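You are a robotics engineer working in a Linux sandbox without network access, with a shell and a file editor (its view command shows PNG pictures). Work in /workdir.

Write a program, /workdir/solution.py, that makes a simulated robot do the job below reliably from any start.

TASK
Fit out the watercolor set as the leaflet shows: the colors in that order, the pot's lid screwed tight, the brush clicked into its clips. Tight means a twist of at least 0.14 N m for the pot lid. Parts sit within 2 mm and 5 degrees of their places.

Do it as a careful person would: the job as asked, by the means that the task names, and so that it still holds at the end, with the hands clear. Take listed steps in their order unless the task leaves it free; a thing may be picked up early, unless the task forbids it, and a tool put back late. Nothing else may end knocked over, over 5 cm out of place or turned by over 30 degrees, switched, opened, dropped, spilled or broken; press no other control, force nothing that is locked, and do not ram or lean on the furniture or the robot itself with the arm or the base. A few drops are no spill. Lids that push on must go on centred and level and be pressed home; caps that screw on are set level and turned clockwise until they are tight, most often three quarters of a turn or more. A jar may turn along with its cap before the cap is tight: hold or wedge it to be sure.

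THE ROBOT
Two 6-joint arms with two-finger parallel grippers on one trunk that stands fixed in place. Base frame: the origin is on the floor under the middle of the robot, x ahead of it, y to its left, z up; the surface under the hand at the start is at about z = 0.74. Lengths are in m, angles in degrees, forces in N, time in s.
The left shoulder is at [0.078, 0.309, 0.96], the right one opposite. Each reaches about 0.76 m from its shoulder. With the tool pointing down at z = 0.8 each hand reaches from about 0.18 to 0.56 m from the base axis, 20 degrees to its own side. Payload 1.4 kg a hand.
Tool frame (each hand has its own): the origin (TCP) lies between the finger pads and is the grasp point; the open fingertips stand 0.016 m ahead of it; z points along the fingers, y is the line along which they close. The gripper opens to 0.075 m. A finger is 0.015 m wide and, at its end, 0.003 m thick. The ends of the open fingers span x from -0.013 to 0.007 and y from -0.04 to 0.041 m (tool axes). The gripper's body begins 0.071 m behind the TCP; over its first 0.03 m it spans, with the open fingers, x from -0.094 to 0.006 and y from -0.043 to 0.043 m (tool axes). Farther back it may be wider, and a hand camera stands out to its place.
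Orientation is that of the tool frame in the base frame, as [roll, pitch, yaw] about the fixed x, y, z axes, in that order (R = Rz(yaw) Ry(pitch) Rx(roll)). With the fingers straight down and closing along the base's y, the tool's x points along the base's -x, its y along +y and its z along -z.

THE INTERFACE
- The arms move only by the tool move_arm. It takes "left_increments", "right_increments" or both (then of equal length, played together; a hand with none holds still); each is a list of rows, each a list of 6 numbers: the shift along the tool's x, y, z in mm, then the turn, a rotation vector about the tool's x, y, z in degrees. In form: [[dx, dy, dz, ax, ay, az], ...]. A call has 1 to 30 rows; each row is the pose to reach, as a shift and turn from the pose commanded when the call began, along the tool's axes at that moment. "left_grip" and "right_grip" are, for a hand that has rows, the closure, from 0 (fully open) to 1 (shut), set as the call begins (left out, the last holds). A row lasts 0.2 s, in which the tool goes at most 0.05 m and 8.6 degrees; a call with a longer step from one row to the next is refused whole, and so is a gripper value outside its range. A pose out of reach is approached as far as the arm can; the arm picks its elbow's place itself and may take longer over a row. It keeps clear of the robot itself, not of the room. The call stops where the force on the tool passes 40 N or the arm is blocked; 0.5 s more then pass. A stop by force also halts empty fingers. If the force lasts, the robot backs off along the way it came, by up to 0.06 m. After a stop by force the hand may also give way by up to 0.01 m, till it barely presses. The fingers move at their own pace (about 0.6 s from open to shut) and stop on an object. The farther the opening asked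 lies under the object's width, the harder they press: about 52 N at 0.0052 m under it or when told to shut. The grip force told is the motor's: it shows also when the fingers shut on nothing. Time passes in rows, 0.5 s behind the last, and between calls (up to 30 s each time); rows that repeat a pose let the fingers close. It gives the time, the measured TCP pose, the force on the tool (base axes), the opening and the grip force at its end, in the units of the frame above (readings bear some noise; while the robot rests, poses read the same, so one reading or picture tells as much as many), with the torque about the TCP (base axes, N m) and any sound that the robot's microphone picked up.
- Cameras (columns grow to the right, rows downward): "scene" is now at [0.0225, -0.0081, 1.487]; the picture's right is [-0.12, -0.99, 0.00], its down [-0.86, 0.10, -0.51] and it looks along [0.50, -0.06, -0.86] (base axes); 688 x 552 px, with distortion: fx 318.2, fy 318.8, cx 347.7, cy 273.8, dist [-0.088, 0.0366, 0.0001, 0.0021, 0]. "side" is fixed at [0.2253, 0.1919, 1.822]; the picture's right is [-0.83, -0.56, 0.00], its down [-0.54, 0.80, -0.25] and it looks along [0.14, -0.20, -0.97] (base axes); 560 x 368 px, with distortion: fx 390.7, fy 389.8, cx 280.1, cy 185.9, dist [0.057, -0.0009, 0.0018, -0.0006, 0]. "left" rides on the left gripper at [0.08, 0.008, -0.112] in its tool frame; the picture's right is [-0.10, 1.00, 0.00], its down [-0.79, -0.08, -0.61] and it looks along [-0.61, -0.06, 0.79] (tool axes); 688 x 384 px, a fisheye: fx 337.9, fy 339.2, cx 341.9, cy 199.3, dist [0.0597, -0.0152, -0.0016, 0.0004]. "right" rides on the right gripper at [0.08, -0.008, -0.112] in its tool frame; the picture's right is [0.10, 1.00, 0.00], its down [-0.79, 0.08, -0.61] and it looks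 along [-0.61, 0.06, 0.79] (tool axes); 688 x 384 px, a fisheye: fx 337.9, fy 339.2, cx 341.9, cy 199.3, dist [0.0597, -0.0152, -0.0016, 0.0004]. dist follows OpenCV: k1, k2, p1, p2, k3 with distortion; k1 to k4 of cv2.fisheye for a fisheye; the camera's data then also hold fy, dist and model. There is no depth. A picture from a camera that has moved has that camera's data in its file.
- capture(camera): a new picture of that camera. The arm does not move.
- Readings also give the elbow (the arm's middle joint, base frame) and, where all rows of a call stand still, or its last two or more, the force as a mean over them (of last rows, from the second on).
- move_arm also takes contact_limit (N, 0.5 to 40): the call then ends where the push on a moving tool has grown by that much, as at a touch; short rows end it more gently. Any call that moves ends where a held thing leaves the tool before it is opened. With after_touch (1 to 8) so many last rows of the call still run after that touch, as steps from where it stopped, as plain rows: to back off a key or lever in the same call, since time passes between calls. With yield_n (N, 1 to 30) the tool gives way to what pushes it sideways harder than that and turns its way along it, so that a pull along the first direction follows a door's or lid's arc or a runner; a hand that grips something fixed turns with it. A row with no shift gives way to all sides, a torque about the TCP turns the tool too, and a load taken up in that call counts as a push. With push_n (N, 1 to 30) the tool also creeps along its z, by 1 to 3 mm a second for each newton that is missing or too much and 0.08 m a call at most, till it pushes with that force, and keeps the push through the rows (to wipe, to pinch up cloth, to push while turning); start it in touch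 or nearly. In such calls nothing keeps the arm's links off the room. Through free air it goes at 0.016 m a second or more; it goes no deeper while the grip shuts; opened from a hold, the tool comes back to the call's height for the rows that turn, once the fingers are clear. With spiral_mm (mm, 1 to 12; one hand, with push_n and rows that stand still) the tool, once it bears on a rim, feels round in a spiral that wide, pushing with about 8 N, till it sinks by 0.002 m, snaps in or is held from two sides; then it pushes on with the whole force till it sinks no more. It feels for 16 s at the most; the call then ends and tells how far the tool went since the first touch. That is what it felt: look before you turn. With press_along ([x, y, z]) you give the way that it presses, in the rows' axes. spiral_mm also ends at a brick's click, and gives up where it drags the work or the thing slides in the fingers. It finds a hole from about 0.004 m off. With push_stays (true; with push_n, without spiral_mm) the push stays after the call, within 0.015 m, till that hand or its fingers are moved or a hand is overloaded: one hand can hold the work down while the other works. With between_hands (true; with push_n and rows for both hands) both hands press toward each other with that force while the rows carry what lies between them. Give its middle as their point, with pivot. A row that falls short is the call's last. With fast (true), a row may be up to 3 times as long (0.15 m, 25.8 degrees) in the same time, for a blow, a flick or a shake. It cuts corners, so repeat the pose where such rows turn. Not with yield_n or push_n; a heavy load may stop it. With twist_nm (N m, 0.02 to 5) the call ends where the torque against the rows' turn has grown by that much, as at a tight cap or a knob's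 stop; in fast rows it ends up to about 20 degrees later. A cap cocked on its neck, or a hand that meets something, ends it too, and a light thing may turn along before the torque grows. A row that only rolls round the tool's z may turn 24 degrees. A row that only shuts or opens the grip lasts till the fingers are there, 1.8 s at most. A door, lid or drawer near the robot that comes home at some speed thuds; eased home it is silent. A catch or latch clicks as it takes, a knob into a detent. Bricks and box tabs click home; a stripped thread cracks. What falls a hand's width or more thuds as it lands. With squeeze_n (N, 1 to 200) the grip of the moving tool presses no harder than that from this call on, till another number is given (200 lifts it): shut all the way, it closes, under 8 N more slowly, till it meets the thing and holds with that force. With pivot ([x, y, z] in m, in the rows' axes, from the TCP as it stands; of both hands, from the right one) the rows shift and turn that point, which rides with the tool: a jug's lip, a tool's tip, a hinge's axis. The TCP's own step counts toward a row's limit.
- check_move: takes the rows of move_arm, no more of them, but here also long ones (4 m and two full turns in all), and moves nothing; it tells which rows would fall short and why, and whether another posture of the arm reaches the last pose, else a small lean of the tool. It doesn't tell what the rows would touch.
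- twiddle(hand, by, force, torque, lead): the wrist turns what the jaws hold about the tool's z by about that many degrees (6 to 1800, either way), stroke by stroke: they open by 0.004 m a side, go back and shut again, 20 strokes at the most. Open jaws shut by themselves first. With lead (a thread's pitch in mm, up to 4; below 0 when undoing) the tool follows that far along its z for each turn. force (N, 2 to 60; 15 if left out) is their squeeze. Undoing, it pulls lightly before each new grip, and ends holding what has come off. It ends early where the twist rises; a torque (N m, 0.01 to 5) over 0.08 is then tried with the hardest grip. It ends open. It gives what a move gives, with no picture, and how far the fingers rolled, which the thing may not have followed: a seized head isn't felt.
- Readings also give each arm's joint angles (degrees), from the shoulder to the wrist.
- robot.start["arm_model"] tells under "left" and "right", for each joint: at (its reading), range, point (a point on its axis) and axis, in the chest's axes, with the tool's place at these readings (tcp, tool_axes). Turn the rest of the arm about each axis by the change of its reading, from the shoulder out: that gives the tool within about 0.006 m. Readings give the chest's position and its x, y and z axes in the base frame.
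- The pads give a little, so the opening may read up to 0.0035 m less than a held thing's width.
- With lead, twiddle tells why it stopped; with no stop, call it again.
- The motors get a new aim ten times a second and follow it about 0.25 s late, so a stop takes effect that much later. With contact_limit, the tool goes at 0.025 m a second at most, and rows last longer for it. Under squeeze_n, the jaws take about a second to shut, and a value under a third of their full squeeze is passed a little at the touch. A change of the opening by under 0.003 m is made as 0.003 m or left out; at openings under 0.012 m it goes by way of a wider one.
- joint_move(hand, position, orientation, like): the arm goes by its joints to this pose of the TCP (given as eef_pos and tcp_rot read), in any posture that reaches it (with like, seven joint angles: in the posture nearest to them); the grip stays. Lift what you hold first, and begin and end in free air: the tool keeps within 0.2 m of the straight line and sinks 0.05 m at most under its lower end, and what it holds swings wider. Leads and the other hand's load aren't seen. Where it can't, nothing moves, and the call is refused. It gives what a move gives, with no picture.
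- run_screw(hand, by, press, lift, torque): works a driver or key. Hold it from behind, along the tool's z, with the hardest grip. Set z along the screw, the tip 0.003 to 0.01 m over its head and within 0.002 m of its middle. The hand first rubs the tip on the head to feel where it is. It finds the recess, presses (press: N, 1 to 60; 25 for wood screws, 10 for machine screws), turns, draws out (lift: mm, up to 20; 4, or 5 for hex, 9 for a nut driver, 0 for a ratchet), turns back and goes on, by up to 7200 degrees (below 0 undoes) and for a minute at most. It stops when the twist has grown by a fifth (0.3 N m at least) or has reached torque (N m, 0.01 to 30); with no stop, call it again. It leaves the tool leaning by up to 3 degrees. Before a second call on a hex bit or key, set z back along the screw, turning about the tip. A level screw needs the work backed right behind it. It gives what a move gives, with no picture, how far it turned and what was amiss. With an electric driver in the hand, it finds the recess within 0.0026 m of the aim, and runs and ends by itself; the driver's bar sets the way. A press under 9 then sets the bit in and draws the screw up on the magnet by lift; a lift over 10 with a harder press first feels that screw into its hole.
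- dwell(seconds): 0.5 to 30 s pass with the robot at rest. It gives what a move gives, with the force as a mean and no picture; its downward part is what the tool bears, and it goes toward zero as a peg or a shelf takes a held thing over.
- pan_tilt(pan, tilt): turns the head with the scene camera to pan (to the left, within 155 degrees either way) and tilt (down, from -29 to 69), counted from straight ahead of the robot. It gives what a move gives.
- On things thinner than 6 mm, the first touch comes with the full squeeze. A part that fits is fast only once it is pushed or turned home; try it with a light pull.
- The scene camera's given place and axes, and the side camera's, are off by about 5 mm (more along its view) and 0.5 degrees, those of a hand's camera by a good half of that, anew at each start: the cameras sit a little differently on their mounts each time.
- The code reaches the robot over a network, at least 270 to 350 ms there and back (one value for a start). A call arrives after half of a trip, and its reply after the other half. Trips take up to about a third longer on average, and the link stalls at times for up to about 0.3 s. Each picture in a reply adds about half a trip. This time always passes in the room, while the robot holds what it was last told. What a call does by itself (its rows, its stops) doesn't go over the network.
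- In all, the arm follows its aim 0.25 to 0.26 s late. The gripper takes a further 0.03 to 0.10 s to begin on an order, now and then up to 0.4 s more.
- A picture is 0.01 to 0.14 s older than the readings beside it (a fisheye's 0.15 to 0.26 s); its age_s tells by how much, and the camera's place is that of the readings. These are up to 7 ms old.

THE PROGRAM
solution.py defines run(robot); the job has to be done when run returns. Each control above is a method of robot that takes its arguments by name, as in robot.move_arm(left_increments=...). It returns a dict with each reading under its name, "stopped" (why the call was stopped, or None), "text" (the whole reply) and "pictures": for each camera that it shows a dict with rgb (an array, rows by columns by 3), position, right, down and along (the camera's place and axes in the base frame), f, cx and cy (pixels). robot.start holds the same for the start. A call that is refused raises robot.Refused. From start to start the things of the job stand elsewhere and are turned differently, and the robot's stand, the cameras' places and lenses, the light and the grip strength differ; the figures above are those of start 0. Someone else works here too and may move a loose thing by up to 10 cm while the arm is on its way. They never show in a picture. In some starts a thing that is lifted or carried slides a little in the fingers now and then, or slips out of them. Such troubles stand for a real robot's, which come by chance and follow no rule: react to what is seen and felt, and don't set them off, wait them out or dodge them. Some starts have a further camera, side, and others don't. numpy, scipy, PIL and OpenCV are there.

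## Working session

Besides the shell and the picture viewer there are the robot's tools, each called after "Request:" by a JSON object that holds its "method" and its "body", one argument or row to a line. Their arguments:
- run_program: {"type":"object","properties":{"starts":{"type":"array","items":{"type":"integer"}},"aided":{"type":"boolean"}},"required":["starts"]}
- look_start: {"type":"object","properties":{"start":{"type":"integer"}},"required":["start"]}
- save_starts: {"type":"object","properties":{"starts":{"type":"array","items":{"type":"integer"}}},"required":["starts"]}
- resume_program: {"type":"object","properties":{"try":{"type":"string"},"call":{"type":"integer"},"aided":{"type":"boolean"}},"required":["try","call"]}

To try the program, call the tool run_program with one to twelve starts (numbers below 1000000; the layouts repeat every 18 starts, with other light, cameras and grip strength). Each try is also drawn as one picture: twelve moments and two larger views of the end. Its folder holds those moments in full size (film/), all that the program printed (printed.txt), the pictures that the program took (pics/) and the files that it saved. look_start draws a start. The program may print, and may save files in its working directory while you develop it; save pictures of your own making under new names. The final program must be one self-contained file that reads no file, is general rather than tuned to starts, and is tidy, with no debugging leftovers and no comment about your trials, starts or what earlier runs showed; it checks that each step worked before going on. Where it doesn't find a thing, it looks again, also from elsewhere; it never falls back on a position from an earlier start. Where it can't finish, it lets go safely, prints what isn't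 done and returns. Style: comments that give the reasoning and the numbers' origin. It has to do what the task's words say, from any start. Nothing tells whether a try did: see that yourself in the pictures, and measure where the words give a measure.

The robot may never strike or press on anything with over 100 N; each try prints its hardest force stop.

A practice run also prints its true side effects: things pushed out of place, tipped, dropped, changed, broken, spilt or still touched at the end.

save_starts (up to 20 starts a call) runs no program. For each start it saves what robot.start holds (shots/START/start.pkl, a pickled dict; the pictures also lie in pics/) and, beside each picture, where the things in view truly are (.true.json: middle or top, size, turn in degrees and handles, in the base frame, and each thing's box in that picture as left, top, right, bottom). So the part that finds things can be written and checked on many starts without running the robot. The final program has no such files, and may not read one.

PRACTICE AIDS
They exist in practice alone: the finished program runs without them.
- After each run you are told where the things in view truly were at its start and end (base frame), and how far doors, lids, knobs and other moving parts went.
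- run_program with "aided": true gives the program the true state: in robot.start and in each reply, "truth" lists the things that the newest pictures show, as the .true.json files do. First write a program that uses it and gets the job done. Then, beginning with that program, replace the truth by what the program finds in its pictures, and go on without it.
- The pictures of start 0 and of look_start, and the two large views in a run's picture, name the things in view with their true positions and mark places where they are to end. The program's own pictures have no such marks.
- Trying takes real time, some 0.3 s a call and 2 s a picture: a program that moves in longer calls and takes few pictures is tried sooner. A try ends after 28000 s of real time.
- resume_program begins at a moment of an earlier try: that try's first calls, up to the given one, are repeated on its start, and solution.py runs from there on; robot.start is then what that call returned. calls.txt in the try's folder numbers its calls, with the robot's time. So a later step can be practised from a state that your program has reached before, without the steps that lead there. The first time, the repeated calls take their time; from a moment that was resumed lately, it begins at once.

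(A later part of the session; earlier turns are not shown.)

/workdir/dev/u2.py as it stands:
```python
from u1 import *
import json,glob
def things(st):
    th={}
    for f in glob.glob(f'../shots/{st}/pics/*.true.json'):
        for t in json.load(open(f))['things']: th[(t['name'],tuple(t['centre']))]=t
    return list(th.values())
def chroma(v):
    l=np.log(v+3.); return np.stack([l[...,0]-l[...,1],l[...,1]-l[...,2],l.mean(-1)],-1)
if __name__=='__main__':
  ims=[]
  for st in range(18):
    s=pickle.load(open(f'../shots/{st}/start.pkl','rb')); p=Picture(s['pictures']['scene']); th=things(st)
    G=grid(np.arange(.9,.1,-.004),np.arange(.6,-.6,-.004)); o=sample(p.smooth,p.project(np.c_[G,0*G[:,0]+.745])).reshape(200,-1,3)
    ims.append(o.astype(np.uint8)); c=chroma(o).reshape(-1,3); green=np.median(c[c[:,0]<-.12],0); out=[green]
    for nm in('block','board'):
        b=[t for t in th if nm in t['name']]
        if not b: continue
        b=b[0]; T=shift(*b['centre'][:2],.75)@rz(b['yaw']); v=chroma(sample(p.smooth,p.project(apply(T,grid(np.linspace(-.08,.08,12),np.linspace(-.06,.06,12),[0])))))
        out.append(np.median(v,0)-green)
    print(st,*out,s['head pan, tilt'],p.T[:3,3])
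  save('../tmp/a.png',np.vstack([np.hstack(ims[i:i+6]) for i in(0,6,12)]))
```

```bash
cd /workdir; cat src/p9_job.py; cat solution.py
```

```text
# ----------------------------------------------------------------------------
# The job
# ----------------------------------------------------------------------------

def raised(T, height):
    return shift(0, 0, height) @ T


class Job(Bench):
    def screens(self, *without):
        """The solids of the parts on the block, which hide edges from the camera."""
        return [(part.T, solid) for part in self.parts if part.seat is not None and part not in without
                for solid in part.shape.solids]

    def take(self, part, move):
        """Picks a part up. Returns its pose in the hand's frame, as the grasp sees it."""
        arm, grasp = move.arm, move.grasp
        spin = inv(part.T) @ move.start
        hand = move.start @ grasp.hand
        way = approach(hand)
        self.travel(arm, shift(way * 0.032) @ hand, self.terrain(), opening=grasp.width + 2 * max(grasp.slack, 3 * MM))
        picture = arm.look()
        fit = part.fit(part.T, part.pictures[:3] + [picture], radii=(8, 5, 3, 2, 2), wobble=sigmas(1.5, 0.3))
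        note("take", part.name, arm.name, "w %.0f" % (grasp.width / MM), "merit %.2f %.2f" % (fit.merit, fit.last_merit),
             to_twist(inv(part.T) @ fit.T) / sigmas(1, 1), "foot %.1f" % (apply(fit.T, part.corners)[:, 2].min() / MM))
        show("take", picture, (part.shape, fit.T))
        if fit.last_merit < 0.42:
            part.T = None
            raise Trouble("the %s isn't where it was" % part.name)
        part.T = fit.T
        hand = fit.T @ spin @ grasp.hand
        arm.settle(hand, way, 2.5 * MM, 1.2 * MM)
        note("at grasp", to_twist(inv(hand) @ arm.hand) / sigmas(1, 1))
        arm.grip(0.0, squeeze_n=30)
        note("closed %.1f" % (arm.opening / MM), arm.reply[arm.name + "_gripper_force"], to_twist(inv(hand) @ arm.hand) / sigmas(1, 1))
        if abs(arm.opening - grasp.width + MM) > 3 * MM:
            arm.grip(grasp.width + 2 * grasp.slack)
            arm.glide(shift(way * 0.032) @ hand)
            raise Trouble("the %s isn't in the fingers" % part.name)
        # The pads square the part up and centre it; only its place between them is as the hand came to it.
        miss = to_twist(inv(arm.hand) @ hand) * (1, 0, 1, 0, 1, 0)
        part.T = None
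        return from_twist(miss) @ inv(grasp.hand)

    def in_hand(self, part, arm, picture, held):
        """The part's pose in the hand's frame, fitted in a picture."""
        T = arm.hand @ held
        to_hand = adjoint(held)
        prior = (T, to_hand.T @ np.diag(sigmas((2, 0.4, 2), (0.8, 4, 0.8)) ** -2.0) @ to_hand)
        return part.fit(T, [picture], prior, radii=(6, 4, 3, 2, 2), wobble=sigmas(0.01, 0.01))

    def sight(self, picture, base, screens):
        """The pose, in this picture, of the block and of the part `base` on it, if any."""
        fit = Fit(BLOCK, self.block, [picture], loosely(self.block, 4, 0.6), (10, 7, 5, 3, 2, 2), screens, sigmas(0.01, 0.01))
        return fit

    @staticmethod
    def slant(part, side, tilt, across, height):
        """The part's pose in its seat's frame: a share of its full tilt, with the corner on that side
        lowest; moved toward that side and lifted (mm). In full the far edges are 3.3 mm higher."""
        half = part.corners[part.corners[:, 2] < MM, :2].max(0)
        square = part.shape in (CAKE, RACK)
        side = np.array(side) if square else unit(np.array(side))
        x, y = side * np.maximum(1.65 * MM / half, rad(2.5)) * tilt
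        return shift(np.r_[side * across, height] * MM) @ about(np.r_[side * half, 0], from_twist(np.array([0, 0, 0, -y, x, 0])))

    def put(self, part, move, held, seat):
        """Sets the part into its seat (block's frame). The hollows leave under 1 mm a side and have no
        lead-in, and the arm can't be aimed that well. So the part comes corner first, sloping down toward
        the hollow's corner till the walls stop it, and is levelled there: that catches 2.5 mm either way."""
        arm, grasp = move.arm, move.grasp
        spin = inv(self.block @ seat) @ move.end
        terrain = self.terrain()
        sides = [(1, 1), (1, -1)] + [(-1, 1), (-1, -1)] * (part.shape is not CAKE)
        starts = np.array([self.block @ seat @ self.slant(part, side, 1, -4.5, 7) @ spin @ inv(held) for side in sides])
        costs = effort(arm, starts, grasp.width, terrain, 5 * MM)
        side = sides[costs.argmin()]
        note("put", side, costs)
        self.travel(arm, raised(starts[costs.argmin()], 12 * MM), terrain, apply(held, part.corners))
        picture = arm.look()
        fit = self.in_hand(part, arm, picture, held)
        screens = self.screens() + [(fit.T, solid) for solid in part.shape.solids]
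        block = self.sight(picture, None, screens)
        now = inv(arm.hand) @ fit.T
        note("hover merit %.2f %.2f block %.2f/%d" % (fit.support, fit.merit, block.support, block.seen), "held", to_twist(now @ inv(held)) / sigmas(1, 1),
             "block", to_twist(inv(self.block) @ block.T) / sigmas(1, 1))
        show("hover", picture, (part.shape, fit.T), (BLOCK, block.T, screens))
        goal = block.T @ seat @ spin @ inv(now)
        path = [block.T @ seat @ self.slant(part, side, *key) @ spin @ inv(now)
                for key in ((1, -6, 13), (1, -4.5, 7), (1, 4, -1.5), (1, 7, -4), (0, 5, -5), (0, 0, -4))]
        arm.glide(*path, step=2.5 * MM)
        note("down", to_twist(inv(block.T @ seat @ spin) @ arm.hand @ now) / sigmas(1, 1), arm.reply[arm.name + "_force"])
        picture = arm.look()
        fit = self.in_hand(part, arm, picture, now)
        block = self.sight(picture, None, screens)
        note("seen", to_twist(inv(block.T @ seat @ spin) @ fit.T) / sigmas(1, 1))
        show("down", picture, (part.shape, fit.T), (BLOCK, block.T, screens))
        arm.grip(grasp.width + 2 * min(grasp.slack, 4 * MM))
        arm.glide(raised(goal, 0.03))
        part.seat = seat
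        part.T = self.block @ seat
        picture = arm.look()
        block = self.sight(picture, None, self.screens())
        fit = part.fit(block.T @ seat, [picture], radii=(4, 3, 2, 2), wobble=sigmas(0.01, 0.01))
        note("after merit %.2f" % fit.merit, to_twist(inv(block.T @ seat) @ fit.T) / sigmas(1, 1))
        show("after", picture, (part.shape, fit.T), (BLOCK, block.T, self.screens()))

    def seats(self):
        racks = [shift(x * MM, y * MM, BLOCK_FLOOR * MM) for x, y in POCKETS]
        cakes = [rack @ shift(x * MM, 0, RACK_FLOOR * MM) for rack in racks for x in CELLS]
        pot, dish = (shift(x * MM, y * MM, BLOCK_FLOOR * MM) for x, y in (POT_RECESS, DISH_RECESS))
        return racks + cakes + [pot, raised(pot, 36 * MM), dish, shift(0.010, -0.064, 0.027) @ ry(-90)]
import sys; sys.path.insert(0,'/workdir/dev')
from dbg import *
def run(robot):
    r=wrap(robot); job=restore('/workdir/runs/017_start8/ck_e.pkl'); arm=job.arms[1]; r.n=437
    arm.note(robot.start); arm.restart(arm.q)
    job.parts[11].T=job.block@job.seats()[11]; job.parts[11].seat=job.seats()[11]
    for i in (5,4): job.parts[i].T=shift(.472,-.016-.038*(i==5),.77); job.parts[i].seat=np.eye(4)
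    ter=job.terrain(); X=np.array([.706,-.162,.8])
    x,y,z,yaw,pitch=grid(np.arange(.5,.66,.02),np.arange(-.34,-.1,.02),(.77,.79,.81),np.arange(-120,121,15),(-20,-10,0,10,20,30,40)).T
    poses,q=job.airy(arm,shifts(np.c_[x,y,z])@hand_pose((0,0,0),yaw,pitch),ter)
    pic=arm.look(); C=poses@arm.lens; sq=X+np.array([(0,a,b) for a in(-.03,.03) for b in(-.03,.03)])
    px=pic.pixels(apply(inv(C),sq)); ok=(pic.shows(px,10)&(sample(pic.open_view,px)>.5)).all(1)
    u,v=px[:,3]-px[:,0],px[:,2]-px[:,1]; area=np.abs(u[:,0]*v[:,1]-u[:,1]*v[:,0])*ok
    for k in range(4):
        i=area.argmax(); note('view',area[i]**.5,C[i,:3,3]*1e3); area[np.linalg.norm(C[:,:3,3]-C[i,:3,3],axis=1)<.02]=0
        job.travel(arm,poses[i],ter,opening=.075); show('leaf',arm.look())
    checkpoint(job,'leaf')
    part=job.parts[13]; seat=job.seats()[13]
    note('brush',part.T)
    move=transfers(job.arms,part,(job.block@seat)[None],job.terrain(part))[0]
    note(move.arm.name,move.cost)
    held=job.take(part,move); arm=move.arm
    spin=inv(job.block@seat)@move.end
    job.travel(arm,job.block@raised(seat,.025)@spin@inv(held),job.terrain(),apply(held,part.corners))
    pic=arm.look(); fit=job.in_hand(part,arm,pic,held); now=inv(arm.hand)@fit.T
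    screens=job.screens()+[(fit.T,s) for s in part.shape.solids]
    block=job.sight(pic,None,screens)
    note('hover',fit.merit,fit.support,to_twist(now@inv(held))/sigmas(1,1),block.support); tr('brush')
    show('hover',pic,(BRUSH,fit.T),(BLOCK,block.T,screens))
    S=block.T@seat; H=S@spin@inv(now)
    arm.settle(raised(H,.010),UP,1*MM,2*MM); job.H=H
    checkpoint(job,'a')
    K=np.array([80,80,80,20,10,10.])
    def st(tag):
        pic=arm.look(); t={t['name']:t for t in R[0].last['truth']}['travel brush']; b={t['name']:t for t in R[0].last['truth']}['paint set block']; B=shift(*b['centre'][:2],.74)@rz(b['yaw'])
        note(tag,(arm.hand-H)[:3,3]*1e3,arm.reply[arm.name+'_force'],arm.opening,extra(arm.reply),apply(inv(B),np.array(t['centre']))*1e3,t['tilt'],t['yaw']-b['yaw'],t['foot_top_z']); show(tag,pic)
    st('over'); arm.glide(raised(H,0),step=2*MM); st('down'); q=arm.joints_for(H)
    for F in (4,8,12,16,20,25,30):
        arm.send(arm.rows([q+arm.kin.jacobian(q).T@np.r_[0,0,-F,0,0,0]/K],.3)); st('press%d'%F)
    arm.send(arm.rows([q],.4)); st('relax'); arm.grip(.024); st('open'); arm.glide(raised(arm.hand,.04)); st('end')
```

```bash
cd /workdir; cat dev/kin0.py; cat dev/ov.py; cat dev/v6.py; ls runs shots
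```

```text
import numpy as np, pickle, time, os
from scipy.spatial.transform import Rotation as Rot
def rz(a): return Rot.from_euler('z',a,degrees=True).as_matrix()
def ry(a): return Rot.from_euler('y',a,degrees=True).as_matrix()
def rx(a): return Rot.from_euler('x',a,degrees=True).as_matrix()
def pose(R,p):
    T=np.eye(4); T[:3,:3]=R; T[:3,3]=p; return T
DOWN=np.diag([-1.,1,-1])
class Kin:
    def __init__(s,m,chest):
        k=[0,1,3,4,5,6]
        s.at=np.radians(np.array(m['at'])[k]); s.rng=np.radians(np.array(m['range'])[k])
        s.pt=np.array(m['point'])[k]+chest; s.ax=np.array(m['axis'])[k]; s.ax/=np.linalg.norm(s.ax,axis=1)[:,None]
        u,_,v=np.linalg.svd(np.array(m['tool_axes']).T)
        s.T0=pose(u@v,np.array(m['tcp'])+chest)
    def fk(s,q,jac=False):
        T=np.eye(4); A=[];P=[]
        for i in range(6):
            A.append(T[:3,:3]@s.ax[i]); P.append(T[:3,:3]@s.pt[i]+T[:3,3])
            R=Rot.from_rotvec(s.ax[i]*(q[i]-s.at[i])).as_matrix()
            T=T@pose(R,s.pt[i]-R@s.pt[i])
        T=T@s.T0
        if not jac: return T
        A=np.array(A);P=np.array(P)
        return T,np.vstack([np.cross(A,T[:3,3]-P).T,A.T]),A,P
    def ik(s,Tg,q0):
        q=q0.copy()
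        for it in range(60):
            T,J,_,_=s.fk(q,True)
            e=np.r_[Tg[:3,3]-T[:3,3],Rot.from_matrix(Tg[:3,:3]@T[:3,:3].T).as_rotvec()]
            if np.abs(e).max()<1e-6: break
            d=np.linalg.solve(J.T@J+1e-6*np.eye(6),J.T@e)
            d*=min(1,0.4/np.abs(d).max())
            q=np.clip(q+d,s.rng[:,0]+0.02,s.rng[:,1]-0.02)
        return q,np.abs(e).max()<1e-4
def rpy(R): return Rot.from_matrix(R).as_euler('xyz',degrees=True).tolist()
def Tread(r,h): return pose(Rot.from_euler('xyz',r[h+'_tcp_rot'],degrees=True).as_matrix(),r[h+'_eef_pos'])
def qread(r,h): return np.radians(np.array(r[h+'_joint angles'])[[0,1,3,4,5,6]])
class Log:
    def __init__(s,robot):
        s.r=robot; s.start=robot.start; s.Refused=robot.Refused; s.f=open('log.pkl','wb'); s.n=0
        pickle.dump(('start',{},robot.start),s.f); s.f.flush()
    def __getattr__(s,name):
        def f(**kw):
            s.n+=1
            r=getattr(s.r,name)(**kw)
            s.last=r; rr=dict(r); rr['pictures']={k:{a:b for a,b in v.items() if a!='rgb'} for k,v in r['pictures'].items()}; rr['n']=s.n
            pickle.dump((name,kw,rr),s.f); s.f.flush()
            return r
        return f
def readlog(d):
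    out=[]
    with open(d+'/log.pkl','rb') as f:
        while True:
            try: out.append(pickle.load(f))
            except EOFError: return out
def shots(d):
    """list of (call number, camera name, cam dict with file, last reading)"""
    import glob
    fs=sorted([f for f in glob.glob(d+'/pics/*.png') if not os.path.basename(f).startswith('000_')],key=lambda f:int(os.path.basename(f).split('_')[0]))
    L=readlog(d); out=[]; last=L[0][2]; i=0
    for name,kw,r in L[1:]:
        if name=='capture':
            c=dict(r['pictures'][kw['camera']]); c['file']=fs[i]; i+=1
            assert kw['camera'] in c['file']
            out.append((r['n'],kw['camera'],c,last,r.get('truth')))
        elif 'clock' in r: last=r
    return out
import sys,cv2,glob,numpy as np
# ov.py run cols scale [crop x0,y0,x1,y1] n...
d='/workdir/runs/'+sys.argv[1]; d=glob.glob(d+'*')[0]; cols=int(sys.argv[2]); sc=float(sys.argv[3]); a=sys.argv[4:]; crop=None; ims=[]
for n in a:
    if ',' in n: crop=list(map(int,n.split(','))); continue
    for f in sorted(glob.glob(d+'/ov/%04d_*'%int(n))):
        im=cv2.imread(f)
        if crop: im=im[crop[1]:crop[3],crop[0]:crop[2]]
        im=cv2.resize(im,None,fx=sc,fy=sc,interpolation=cv2.INTER_CUBIC if sc>1 else cv2.INTER_AREA); cv2.putText(im,f.split('/')[-1][:-4],(4,18),0,.6,(0,0,255),2); ims.append(im)
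H=max(i.shape[0] for i in ims);W=max(i.shape[1] for i in ims)
ims=[cv2.copyMakeBorder(i,0,H-i.shape[0],0,W-i.shape[1],0) for i in ims]
while len(ims)%cols: ims.append(ims[0]*0)
cv2.imwrite('/workdir/tmp/a.png',np.vstack([np.hstack(ims[i:i+cols]) for i in range(0,len(ims),cols)]))
from u2 import *
import sys
class FakeRobot:
    def __init__(s,start): s.start=start
def goals(block):
    g={}
    for k,(c,names) in enumerate(zip(POCKETS,(WARM,COOL))):
        g['rack%d'%k]=block@shift(c[0]*MM,c[1]*MM,BLOCK_FLOOR*MM)
        for x,n in zip(CELLS,names): g[n+' cake']=g['rack%d'%k]@shift(x*MM,0,7.3*MM)
    g['pot']=block@shift(np.r_[POT_RECESS,BLOCK_FLOOR]*MM); g['lid']=g['pot']@shift(0,0,.036); g['dish']=block@shift(np.r_[DISH_RECESS,BLOCK_FLOOR]*MM)
    g['brush']=block@shift(.010,-.064,.027)@ry(-90)
    return g
if __name__=='__main__':
  for st in range(18):
    s=pickle.load(open(f'../shots/{st}/start.pkl','rb')); th=things(st); arms=[Arm(FakeRobot(s),n) for n in SIDE]
    b=[t for t in th if 'block' in t['name']][0]; B=shift(*b['centre'][:2],.74)@rz(b['yaw']); G=goals(B); ter=Terrain().add(B,BLOCK.solids); out=[]; t0=time.time()
    for i,p in enumerate(make_parts()):
        g=G[p.name if i>1 else 'rack%d'%i]; gr=[x for x in p.grasps if x.cost<4]
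        c=np.array([efforts(a,p,gr,g[None],ter,True)[0][:,0]+[x.cost for x in gr] for a in arms]); a,k=np.unravel_index(c.argmin(),c.shape)
        out.append('%s %s%.0f/%d'%(p.name[:3],'LR'[a],gr[k].width*1e3,angle_between(gr[k].hand[:3,2],-UP) if p.name!='brush' else 0)+('' if c.min()<4 else '(%.0f)'%c.min()))
        if p.name!='pot': ter.add(g,p.shape.solids)
    print(st,' '.join(out),'%.0fs'%(time.time()-t0))
runs:
002_start6
003_start0
004_start8
005_start11
005_start4
005_start5
005_start8
006_start5
007_start4
007_start8
008_start1
008_start12
008_start13
008_start16
008_start18
008_start20
008_start25
008_start33
008_start6
008_start9
009_start11
010_start11
011_start17
011_start3
011_start4
011_start8
012_start8
013_start8
014_start8
015_start8
016_start8
017_start8
018_start8

shots:
0
1
10
11
12
13
14
15
16
17
2
3
4
5
6
7
8
9
```

Request:
{"method": "look_start", "body": {
  "start": 13
}}

```text
clock: 0.0
left_eef_pos: [0.2704, 0.5791, 0.9637]
left_tcp_rot: [178.6, 0.0, -179.9]
left_force: [0.0, -0.4, 0.2]
left_ft_torque: [0.01, 0.01, -0.02]
left_opening: 0.0749
left_gripper_force: 0.0
left_joint angles: [-47.3, 22.5, 0.0, 81.2, 75.2, 90.9, -47.1]
left_elbow: [0.142, 0.389, 1.204]
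right_eef_pos: [0.2659, -0.0732, 0.9881]
right_tcp_rot: [179.8, 0.8, -179.8]
right_force: [-0.4, -0.4, -0.6]
right_ft_torque: [0.01, 0.0, -0.01]
right_opening: 0.0749
right_gripper_force: 0.1
right_joint angles: [42.4, 13.7, 0.0, 87.2, 78.4, 90.3, 42.2]
right_elbow: [0.1209, -0.244, 1.217]
chest position: [-0.0002, 0.0002, 0.96]
chest axes: [[1.0, 0.0, 0.0], [0.0, 1.0, 0.0], [0.0, 0.0, 1.0]]
head pan, tilt: [-4.4, 64.9]
pictures: runs/019_start13/pics/000_scene.png, runs/019_start13/pics/000_right.png, runs/019_start13/pics/000_left.png, runs/019_start13/pics/000_side.png
```

View /workdir/runs/019_start13/pics/000_scene.png

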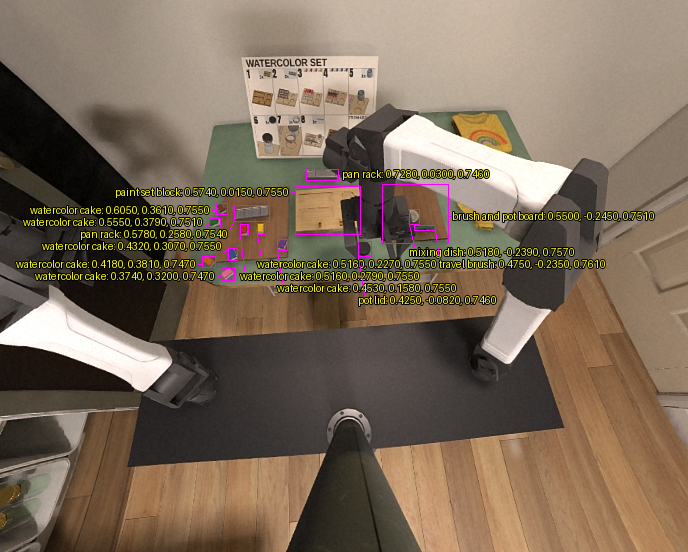

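View /workdir/runs/019_start13/pics/000_side.png

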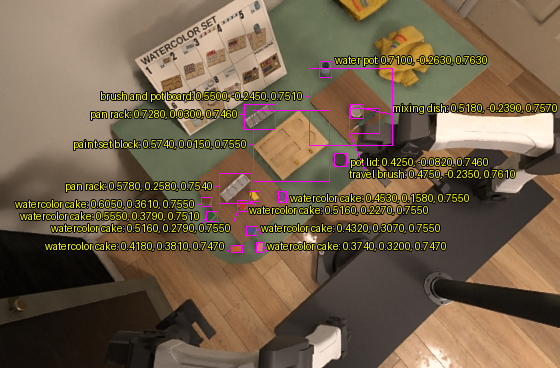

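```bash
cd /workdir; cat dev/u2.py | head -40; cd dev; python - <<'E'
from u2 import *
for st in range(18):
    th=things(st)
    b=[t for t in th if 'block' in t['name']][0]
    print(st,'block',np.round(b['centre'][:2],3),round(b['yaw']), ' | '.join('%s %.2f %.2f%s'%(t['name'].split()[0][:3]+t['name'].split()[-1][:2],t['centre'][0],t['centre'][1],'' if t['tilt']<3 else ' T%d'%t['tilt']) for t in th if t['name'].split()[-1] in ('cake','pot','lid','dish','brush') or 'rack' in t['name']))
print([ (t['name'],t['centre'],t['size']) for t in things(13)])
E
```

```text
from u1 import *
import json,glob
def things(st):
    th={}
    for f in glob.glob(f'../shots/{st}/pics/*.true.json'):
        for t in json.load(open(f))['things']: th[(t['name'],tuple(t['centre']))]=t
    return list(th.values())
def chroma(v):
    l=np.log(v+3.); return np.stack([l[...,0]-l[...,1],l[...,1]-l[...,2],l.mean(-1)],-1)
if __name__=='__main__':
  ims=[]
  for st in range(18):
    s=pickle.load(open(f'../shots/{st}/start.pkl','rb')); p=Picture(s['pictures']['scene']); th=things(st)
    G=grid(np.arange(.9,.1,-.004),np.arange(.6,-.6,-.004)); o=sample(p.smooth,p.project(np.c_[G,0*G[:,0]+.745])).reshape(200,-1,3)
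    ims.append(o.astype(np.uint8)); c=chroma(o).reshape(-1,3); green=np.median(c[c[:,0]<-.12],0); out=[green]
    for nm in('block','board'):
        b=[t for t in th if nm in t['name']]
        if not b: continue
        b=b[0]; T=shift(*b['centre'][:2],.75)@rz(b['yaw']); v=chroma(sample(p.smooth,p.project(apply(T,grid(np.linspace(-.08,.08,12),np.linspace(-.06,.06,12),[0])))))
        out.append(np.median(v,0)-green)
    print(st,*out,s['head pan, tilt'],p.T[:3,3])
  save('../tmp/a.png',np.vstack([np.hstack(ims[i:i+6]) for i in(0,6,12)]))
0 block [ 0.46 -0.13] 179 panra 0.49 0.15 | panra 0.62 0.12 T6 | watca 0.44 0.10 | watca 0.39 0.32 | watca 0.43 0.20 | watca 0.29 -0.09 | watca 0.35 0.23 | watca 0.64 -0.15 | watca 0.43 0.27 T22 | watca 0.51 0.32 | watpo 0.64 -0.21 | mixdi 0.45 -0.30 | potli 0.68 -0.30 | trabr 0.38 -0.34 T7
1 block [ 0.58 -0.11] -93 panra 0.58 0.15 | panra 0.73 -0.02 | watca 0.51 0.13 | watca 0.40 0.01 | watca 0.51 0.18 | watca 0.37 -0.24 | watca 0.72 -0.17 | watca 0.53 0.08 | watca 0.52 0.24 | watca 0.40 -0.08 | watpo 0.43 -0.19 | mixdi 0.54 -0.39 | potli 0.63 -0.48 | trabr 0.47 -0.34 T7
2 block [ 0.53 -0.1 ] -90 panra 0.53 0.19 | panra 0.68 -0.02 | watca 0.51 0.10 | watca 0.33 -0.05 | watca 0.46 0.17 | watca 0.40 0.03 T16 | watca 0.68 -0.17 | watca 0.38 -0.03 | watca 0.46 0.22 | watca 0.72 0.11 | watpo 0.34 -0.15 | mixdi 0.50 -0.31 | potli 0.57 -0.39 | trabr 0.41 -0.32 T7
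3 block [ 0.46 -0.05] 102 panra 0.47 0.21 | panra 0.59 0.28 T7 | watca 0.41 0.18 | watca 0.65 0.10 | watca 0.41 0.26 | watca 0.26 0.16 | watca 0.31 0.04 | watca 0.31 -0.03 | watca 0.42 0.33 | watca 0.32 -0.14 | watpo 0.62 -0.18 | mixdi 0.43 -0.33 | potli 0.30 -0.39 | trabr 0.38 -0.28 T7
4 block [ 0.41 -0.09] 83 panra 0.44 0.16 | panra 0.48 0.29 T10 | watca 0.36 0.13 | watca 0.38 0.08 | watca 0.36 0.19 | watca 0.27 0.10 | watca 0.52 0.08 | watca 0.50 0.18 | watca 0.38 0.26 | watca 0.57 0.01 | watpo 0.56 -0.26 T92 | mixdi 0.38 -0.32 | potli 0.24 -0.32 | trabr 0.33 -0.34 T7
5 block [ 0.45 -0.01] -176 panra 0.49 0.25 | panra 0.63 0.02 | watca 0.43 0.21 | watca 0.48 0.13 T19 | watca 0.42 0.29 | watca 0.55 0.28 | watca 0.55 0.37 T25 | watca 0.56 0.15 | watca 0.47 0.36 | watca 0.28 0.21 | watpo 0.64 -0.11 | mixdi 0.42 -0.30 | potli 0.73 -0.24 | trabr 0.35 -0.24 T7
6 block [ 0.52 -0.05] -6 panra 0.49 0.20 | panra 0.56 0.32 T11 | watca 0.42 0.15 | watca 0.57 0.12 | watca 0.42 0.23 | watca 0.59 0.19 T27 | watca 0.31 -0.02 | watca 0.62 0.07 | watca 0.47 0.32 T34 | watca 0.48 0.07 T90 | watpo 0.27 -0.15 | mixdi 0.47 -0.31 | potli 0.64 -0.26 | trabr 0.35 -0.29 T7
7 block [ 0.54 -0.11] -96 panra 0.55 0.16 | panra 0.68 0.10 T5 | watca 0.49 0.13 | watca 0.33 0.22 | watca 0.47 0.18 | watca 0.34 -0.09 | watca 0.35 0.08 T90 | watca 0.54 0.05 | watca 0.48 0.25 | watca 0.62 0.25 | watpo 0.39 -0.20 | mixdi 0.46 -0.31 | potli 0.57 -0.39 | trabr 0.41 -0.34 T7
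8 block [ 0.43 -0.01] -97 panra 0.44 0.25 | panra 0.57 -0.16 | watca 0.39 0.23 | watca 0.62 0.17 | watca 0.37 0.28 | watca 0.23 0.23 | watca 0.23 -0.11 | watca 0.29 -0.01 | watca 0.39 0.36 | watca 0.31 0.24 | watpo 0.58 -0.27 | mixdi 0.35 -0.24 | potli 0.53 -0.39 | trabr 0.30 -0.27 T7
9 block [ 0.56 -0.01] -175 panra 0.54 0.27 | panra 0.34 0.21 T13 | watca 0.47 0.23 | watca 0.38 0.03 | watca 0.46 0.30 | watca 0.58 0.35 | watca 0.33 0.00 | watca 0.68 0.12 | watca 0.47 0.36 | watca 0.68 0.20 | watpo 0.60 -0.43 T92 | mixdi 0.49 -0.30 | potli 0.34 -0.13 | trabr 0.45 -0.23 T7
10 block [ 0.55 -0.01] -97 panra 0.55 0.29 | panra 0.63 0.34 | watca 0.50 0.22 | watca 0.56 0.20 | watca 0.47 0.28 | watca 0.37 0.08 | watca 0.42 0.14 T26 | watca 0.34 0.36 | watca 0.50 0.35 | watca 0.37 -0.04 | watpo 0.31 -0.11 | mixdi 0.49 -0.30 | potli 0.33 -0.25 | trabr 0.44 -0.25 T7
11 block [ 0.37 -0.01] -78 panra 0.38 0.29 | panra 0.34 0.16 | watca 0.32 0.23 | watca 0.25 0.41 | watca 0.32 0.28 | watca 0.22 0.07 | watca 0.53 0.20 | watca 0.24 0.30 | watca 0.32 0.37 T27 | watca 0.20 -0.06 | watpo 0.53 0.12 | mixdi 0.33 -0.21 | potli 0.43 -0.35 | trabr 0.28 -0.27 T7
12 block [ 0.51 -0.08] 9 panra 0.53 0.15 | panra 0.61 0.13 | watca 0.46 0.13 | watca 0.36 0.20 | watca 0.46 0.18 | watca 0.70 0.08 | watca 0.70 -0.03 | watca 0.36 -0.03 | watca 0.44 0.28 T90 | watca 0.57 0.27 T24 | watpo 0.41 -0.22 | mixdi 0.53 -0.33 | potli 0.59 -0.25 | trabr 0.42 -0.34 T7
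13 block [0.57 0.01] -90 panra 0.58 0.26 | panra 0.73 0.03 | watca 0.52 0.23 | watca 0.42 0.38 | watca 0.52 0.28 | watca 0.37 0.32 | watca 0.45 0.16 | watca 0.43 0.31 | watca 0.56 0.38 T17 | watca 0.60 0.36 | watpo 0.71 -0.26 | mixdi 0.52 -0.24 | potli 0.42 -0.08 | trabr 0.47 -0.23 T7
14 block [ 0.45 -0.06] -85 panra 0.44 0.19 | panra 0.59 -0.01 | watca 0.39 0.17 | watca 0.51 0.31 T32 | watca 0.37 0.22 | watca 0.23 0.19 | watca 0.24 -0.16 | watca 0.28 0.22 | watca 0.39 0.29 | watca 0.51 0.19 | watpo 0.67 -0.29 | mixdi 0.36 -0.28 | potli 0.57 -0.24 | trabr 0.31 -0.32 T7
15 block [ 0.47 -0.11] -91 panra 0.47 0.18 | panra 0.64 -0.03 | watca 0.41 0.10 | watca 0.67 0.13 | watca 0.41 0.17 | watca 0.50 0.10 | watca 0.29 -0.11 | watca 0.30 0.23 T20 | watca 0.41 0.27 T23 | watca 0.33 0.02 | watpo 0.56 -0.27 T16 | mixdi 0.47 -0.34 | potli 0.54 -0.43 | trabr 0.37 -0.36 T7
16 block [ 0.5  -0.16] -88 panra 0.49 0.10 | panra 0.64 0.02 | watca 0.42 0.07 | watca 0.35 0.00 | watca 0.44 0.12 | watca 0.29 -0.18 | watca 0.33 -0.05 | watca 0.56 0.20 | watca 0.47 0.20 | watca 0.45 0.26 | watpo 0.62 -0.34 T92 | mixdi 0.48 -0.44 | potli 0.28 -0.39 | trabr 0.38 -0.40 T7
17 block [ 0.41 -0.1 ] 15 panra 0.44 0.15 | panra 0.56 0.16 T6 | watca 0.37 0.13 | watca 0.53 0.25 | watca 0.37 0.18 | watca 0.53 0.09 | watca 0.23 -0.05 | watca 0.25 0.13 | watca 0.42 0.28 | watca 0.31 0.30 | watpo 0.61 -0.22 | mixdi 0.41 -0.32 | potli 0.55 -0.44 | trabr 0.30 -0.36 T7
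[('paint set block', [0.574, 0.015, 0.755], [0.21, 0.16, 0.03]), ('pan rack', [0.578, 0.258, 0.754], [0.106, 0.038, 0.013]), ('pan rack', [0.728, 0.03, 0.746], [0.106, 0.038, 0.013]), ('watercolor cake', [0.516, 0.227, 0.755], [0.019, 0.03, 0.014]), ('watercolor cake', [0.418, 0.381, 0.747], [0.019, 0.03, 0.014]), ('watercolor cake', [0.516, 0.279, 0.755], [0.019, 0.03, 0.014]), ('watercolor cake', [0.374, 0.32, 0.747], [0.019, 0.03, 0.014]), ('watercolor cake', [0.453, 0.158, 0.755], [0.019, 0.03, 0.014]), ('watercolor cake', [0.432, 0.307, 0.755], [0.019, 0.03, 0.014]), ('watercolor cake', [0.555, 0.379, 0.751], [0.019, 0.03, 0.014]), ('watercolor cake', [0.605, 0.361, 0.755], [0.019, 0.03, 0.014]), ('water pot', [0.71, -0.263, 0.763], [0.038, 0.038, 0.046]), ('mixing dish', [0.518, -0.239, 0.757], [0.048, 0.048, 0.019]), ('pot lid', [0.425, -0.082, 0.746], [0.043, 0.043, 0.013]), ('travel brush', [0.475, -0.235, 0.761], [0.14, 0.01, 0.01]), ('brush and pot board', [0.55, -0.245, 0.751], [0.2, 0.22, 0.022])]
```

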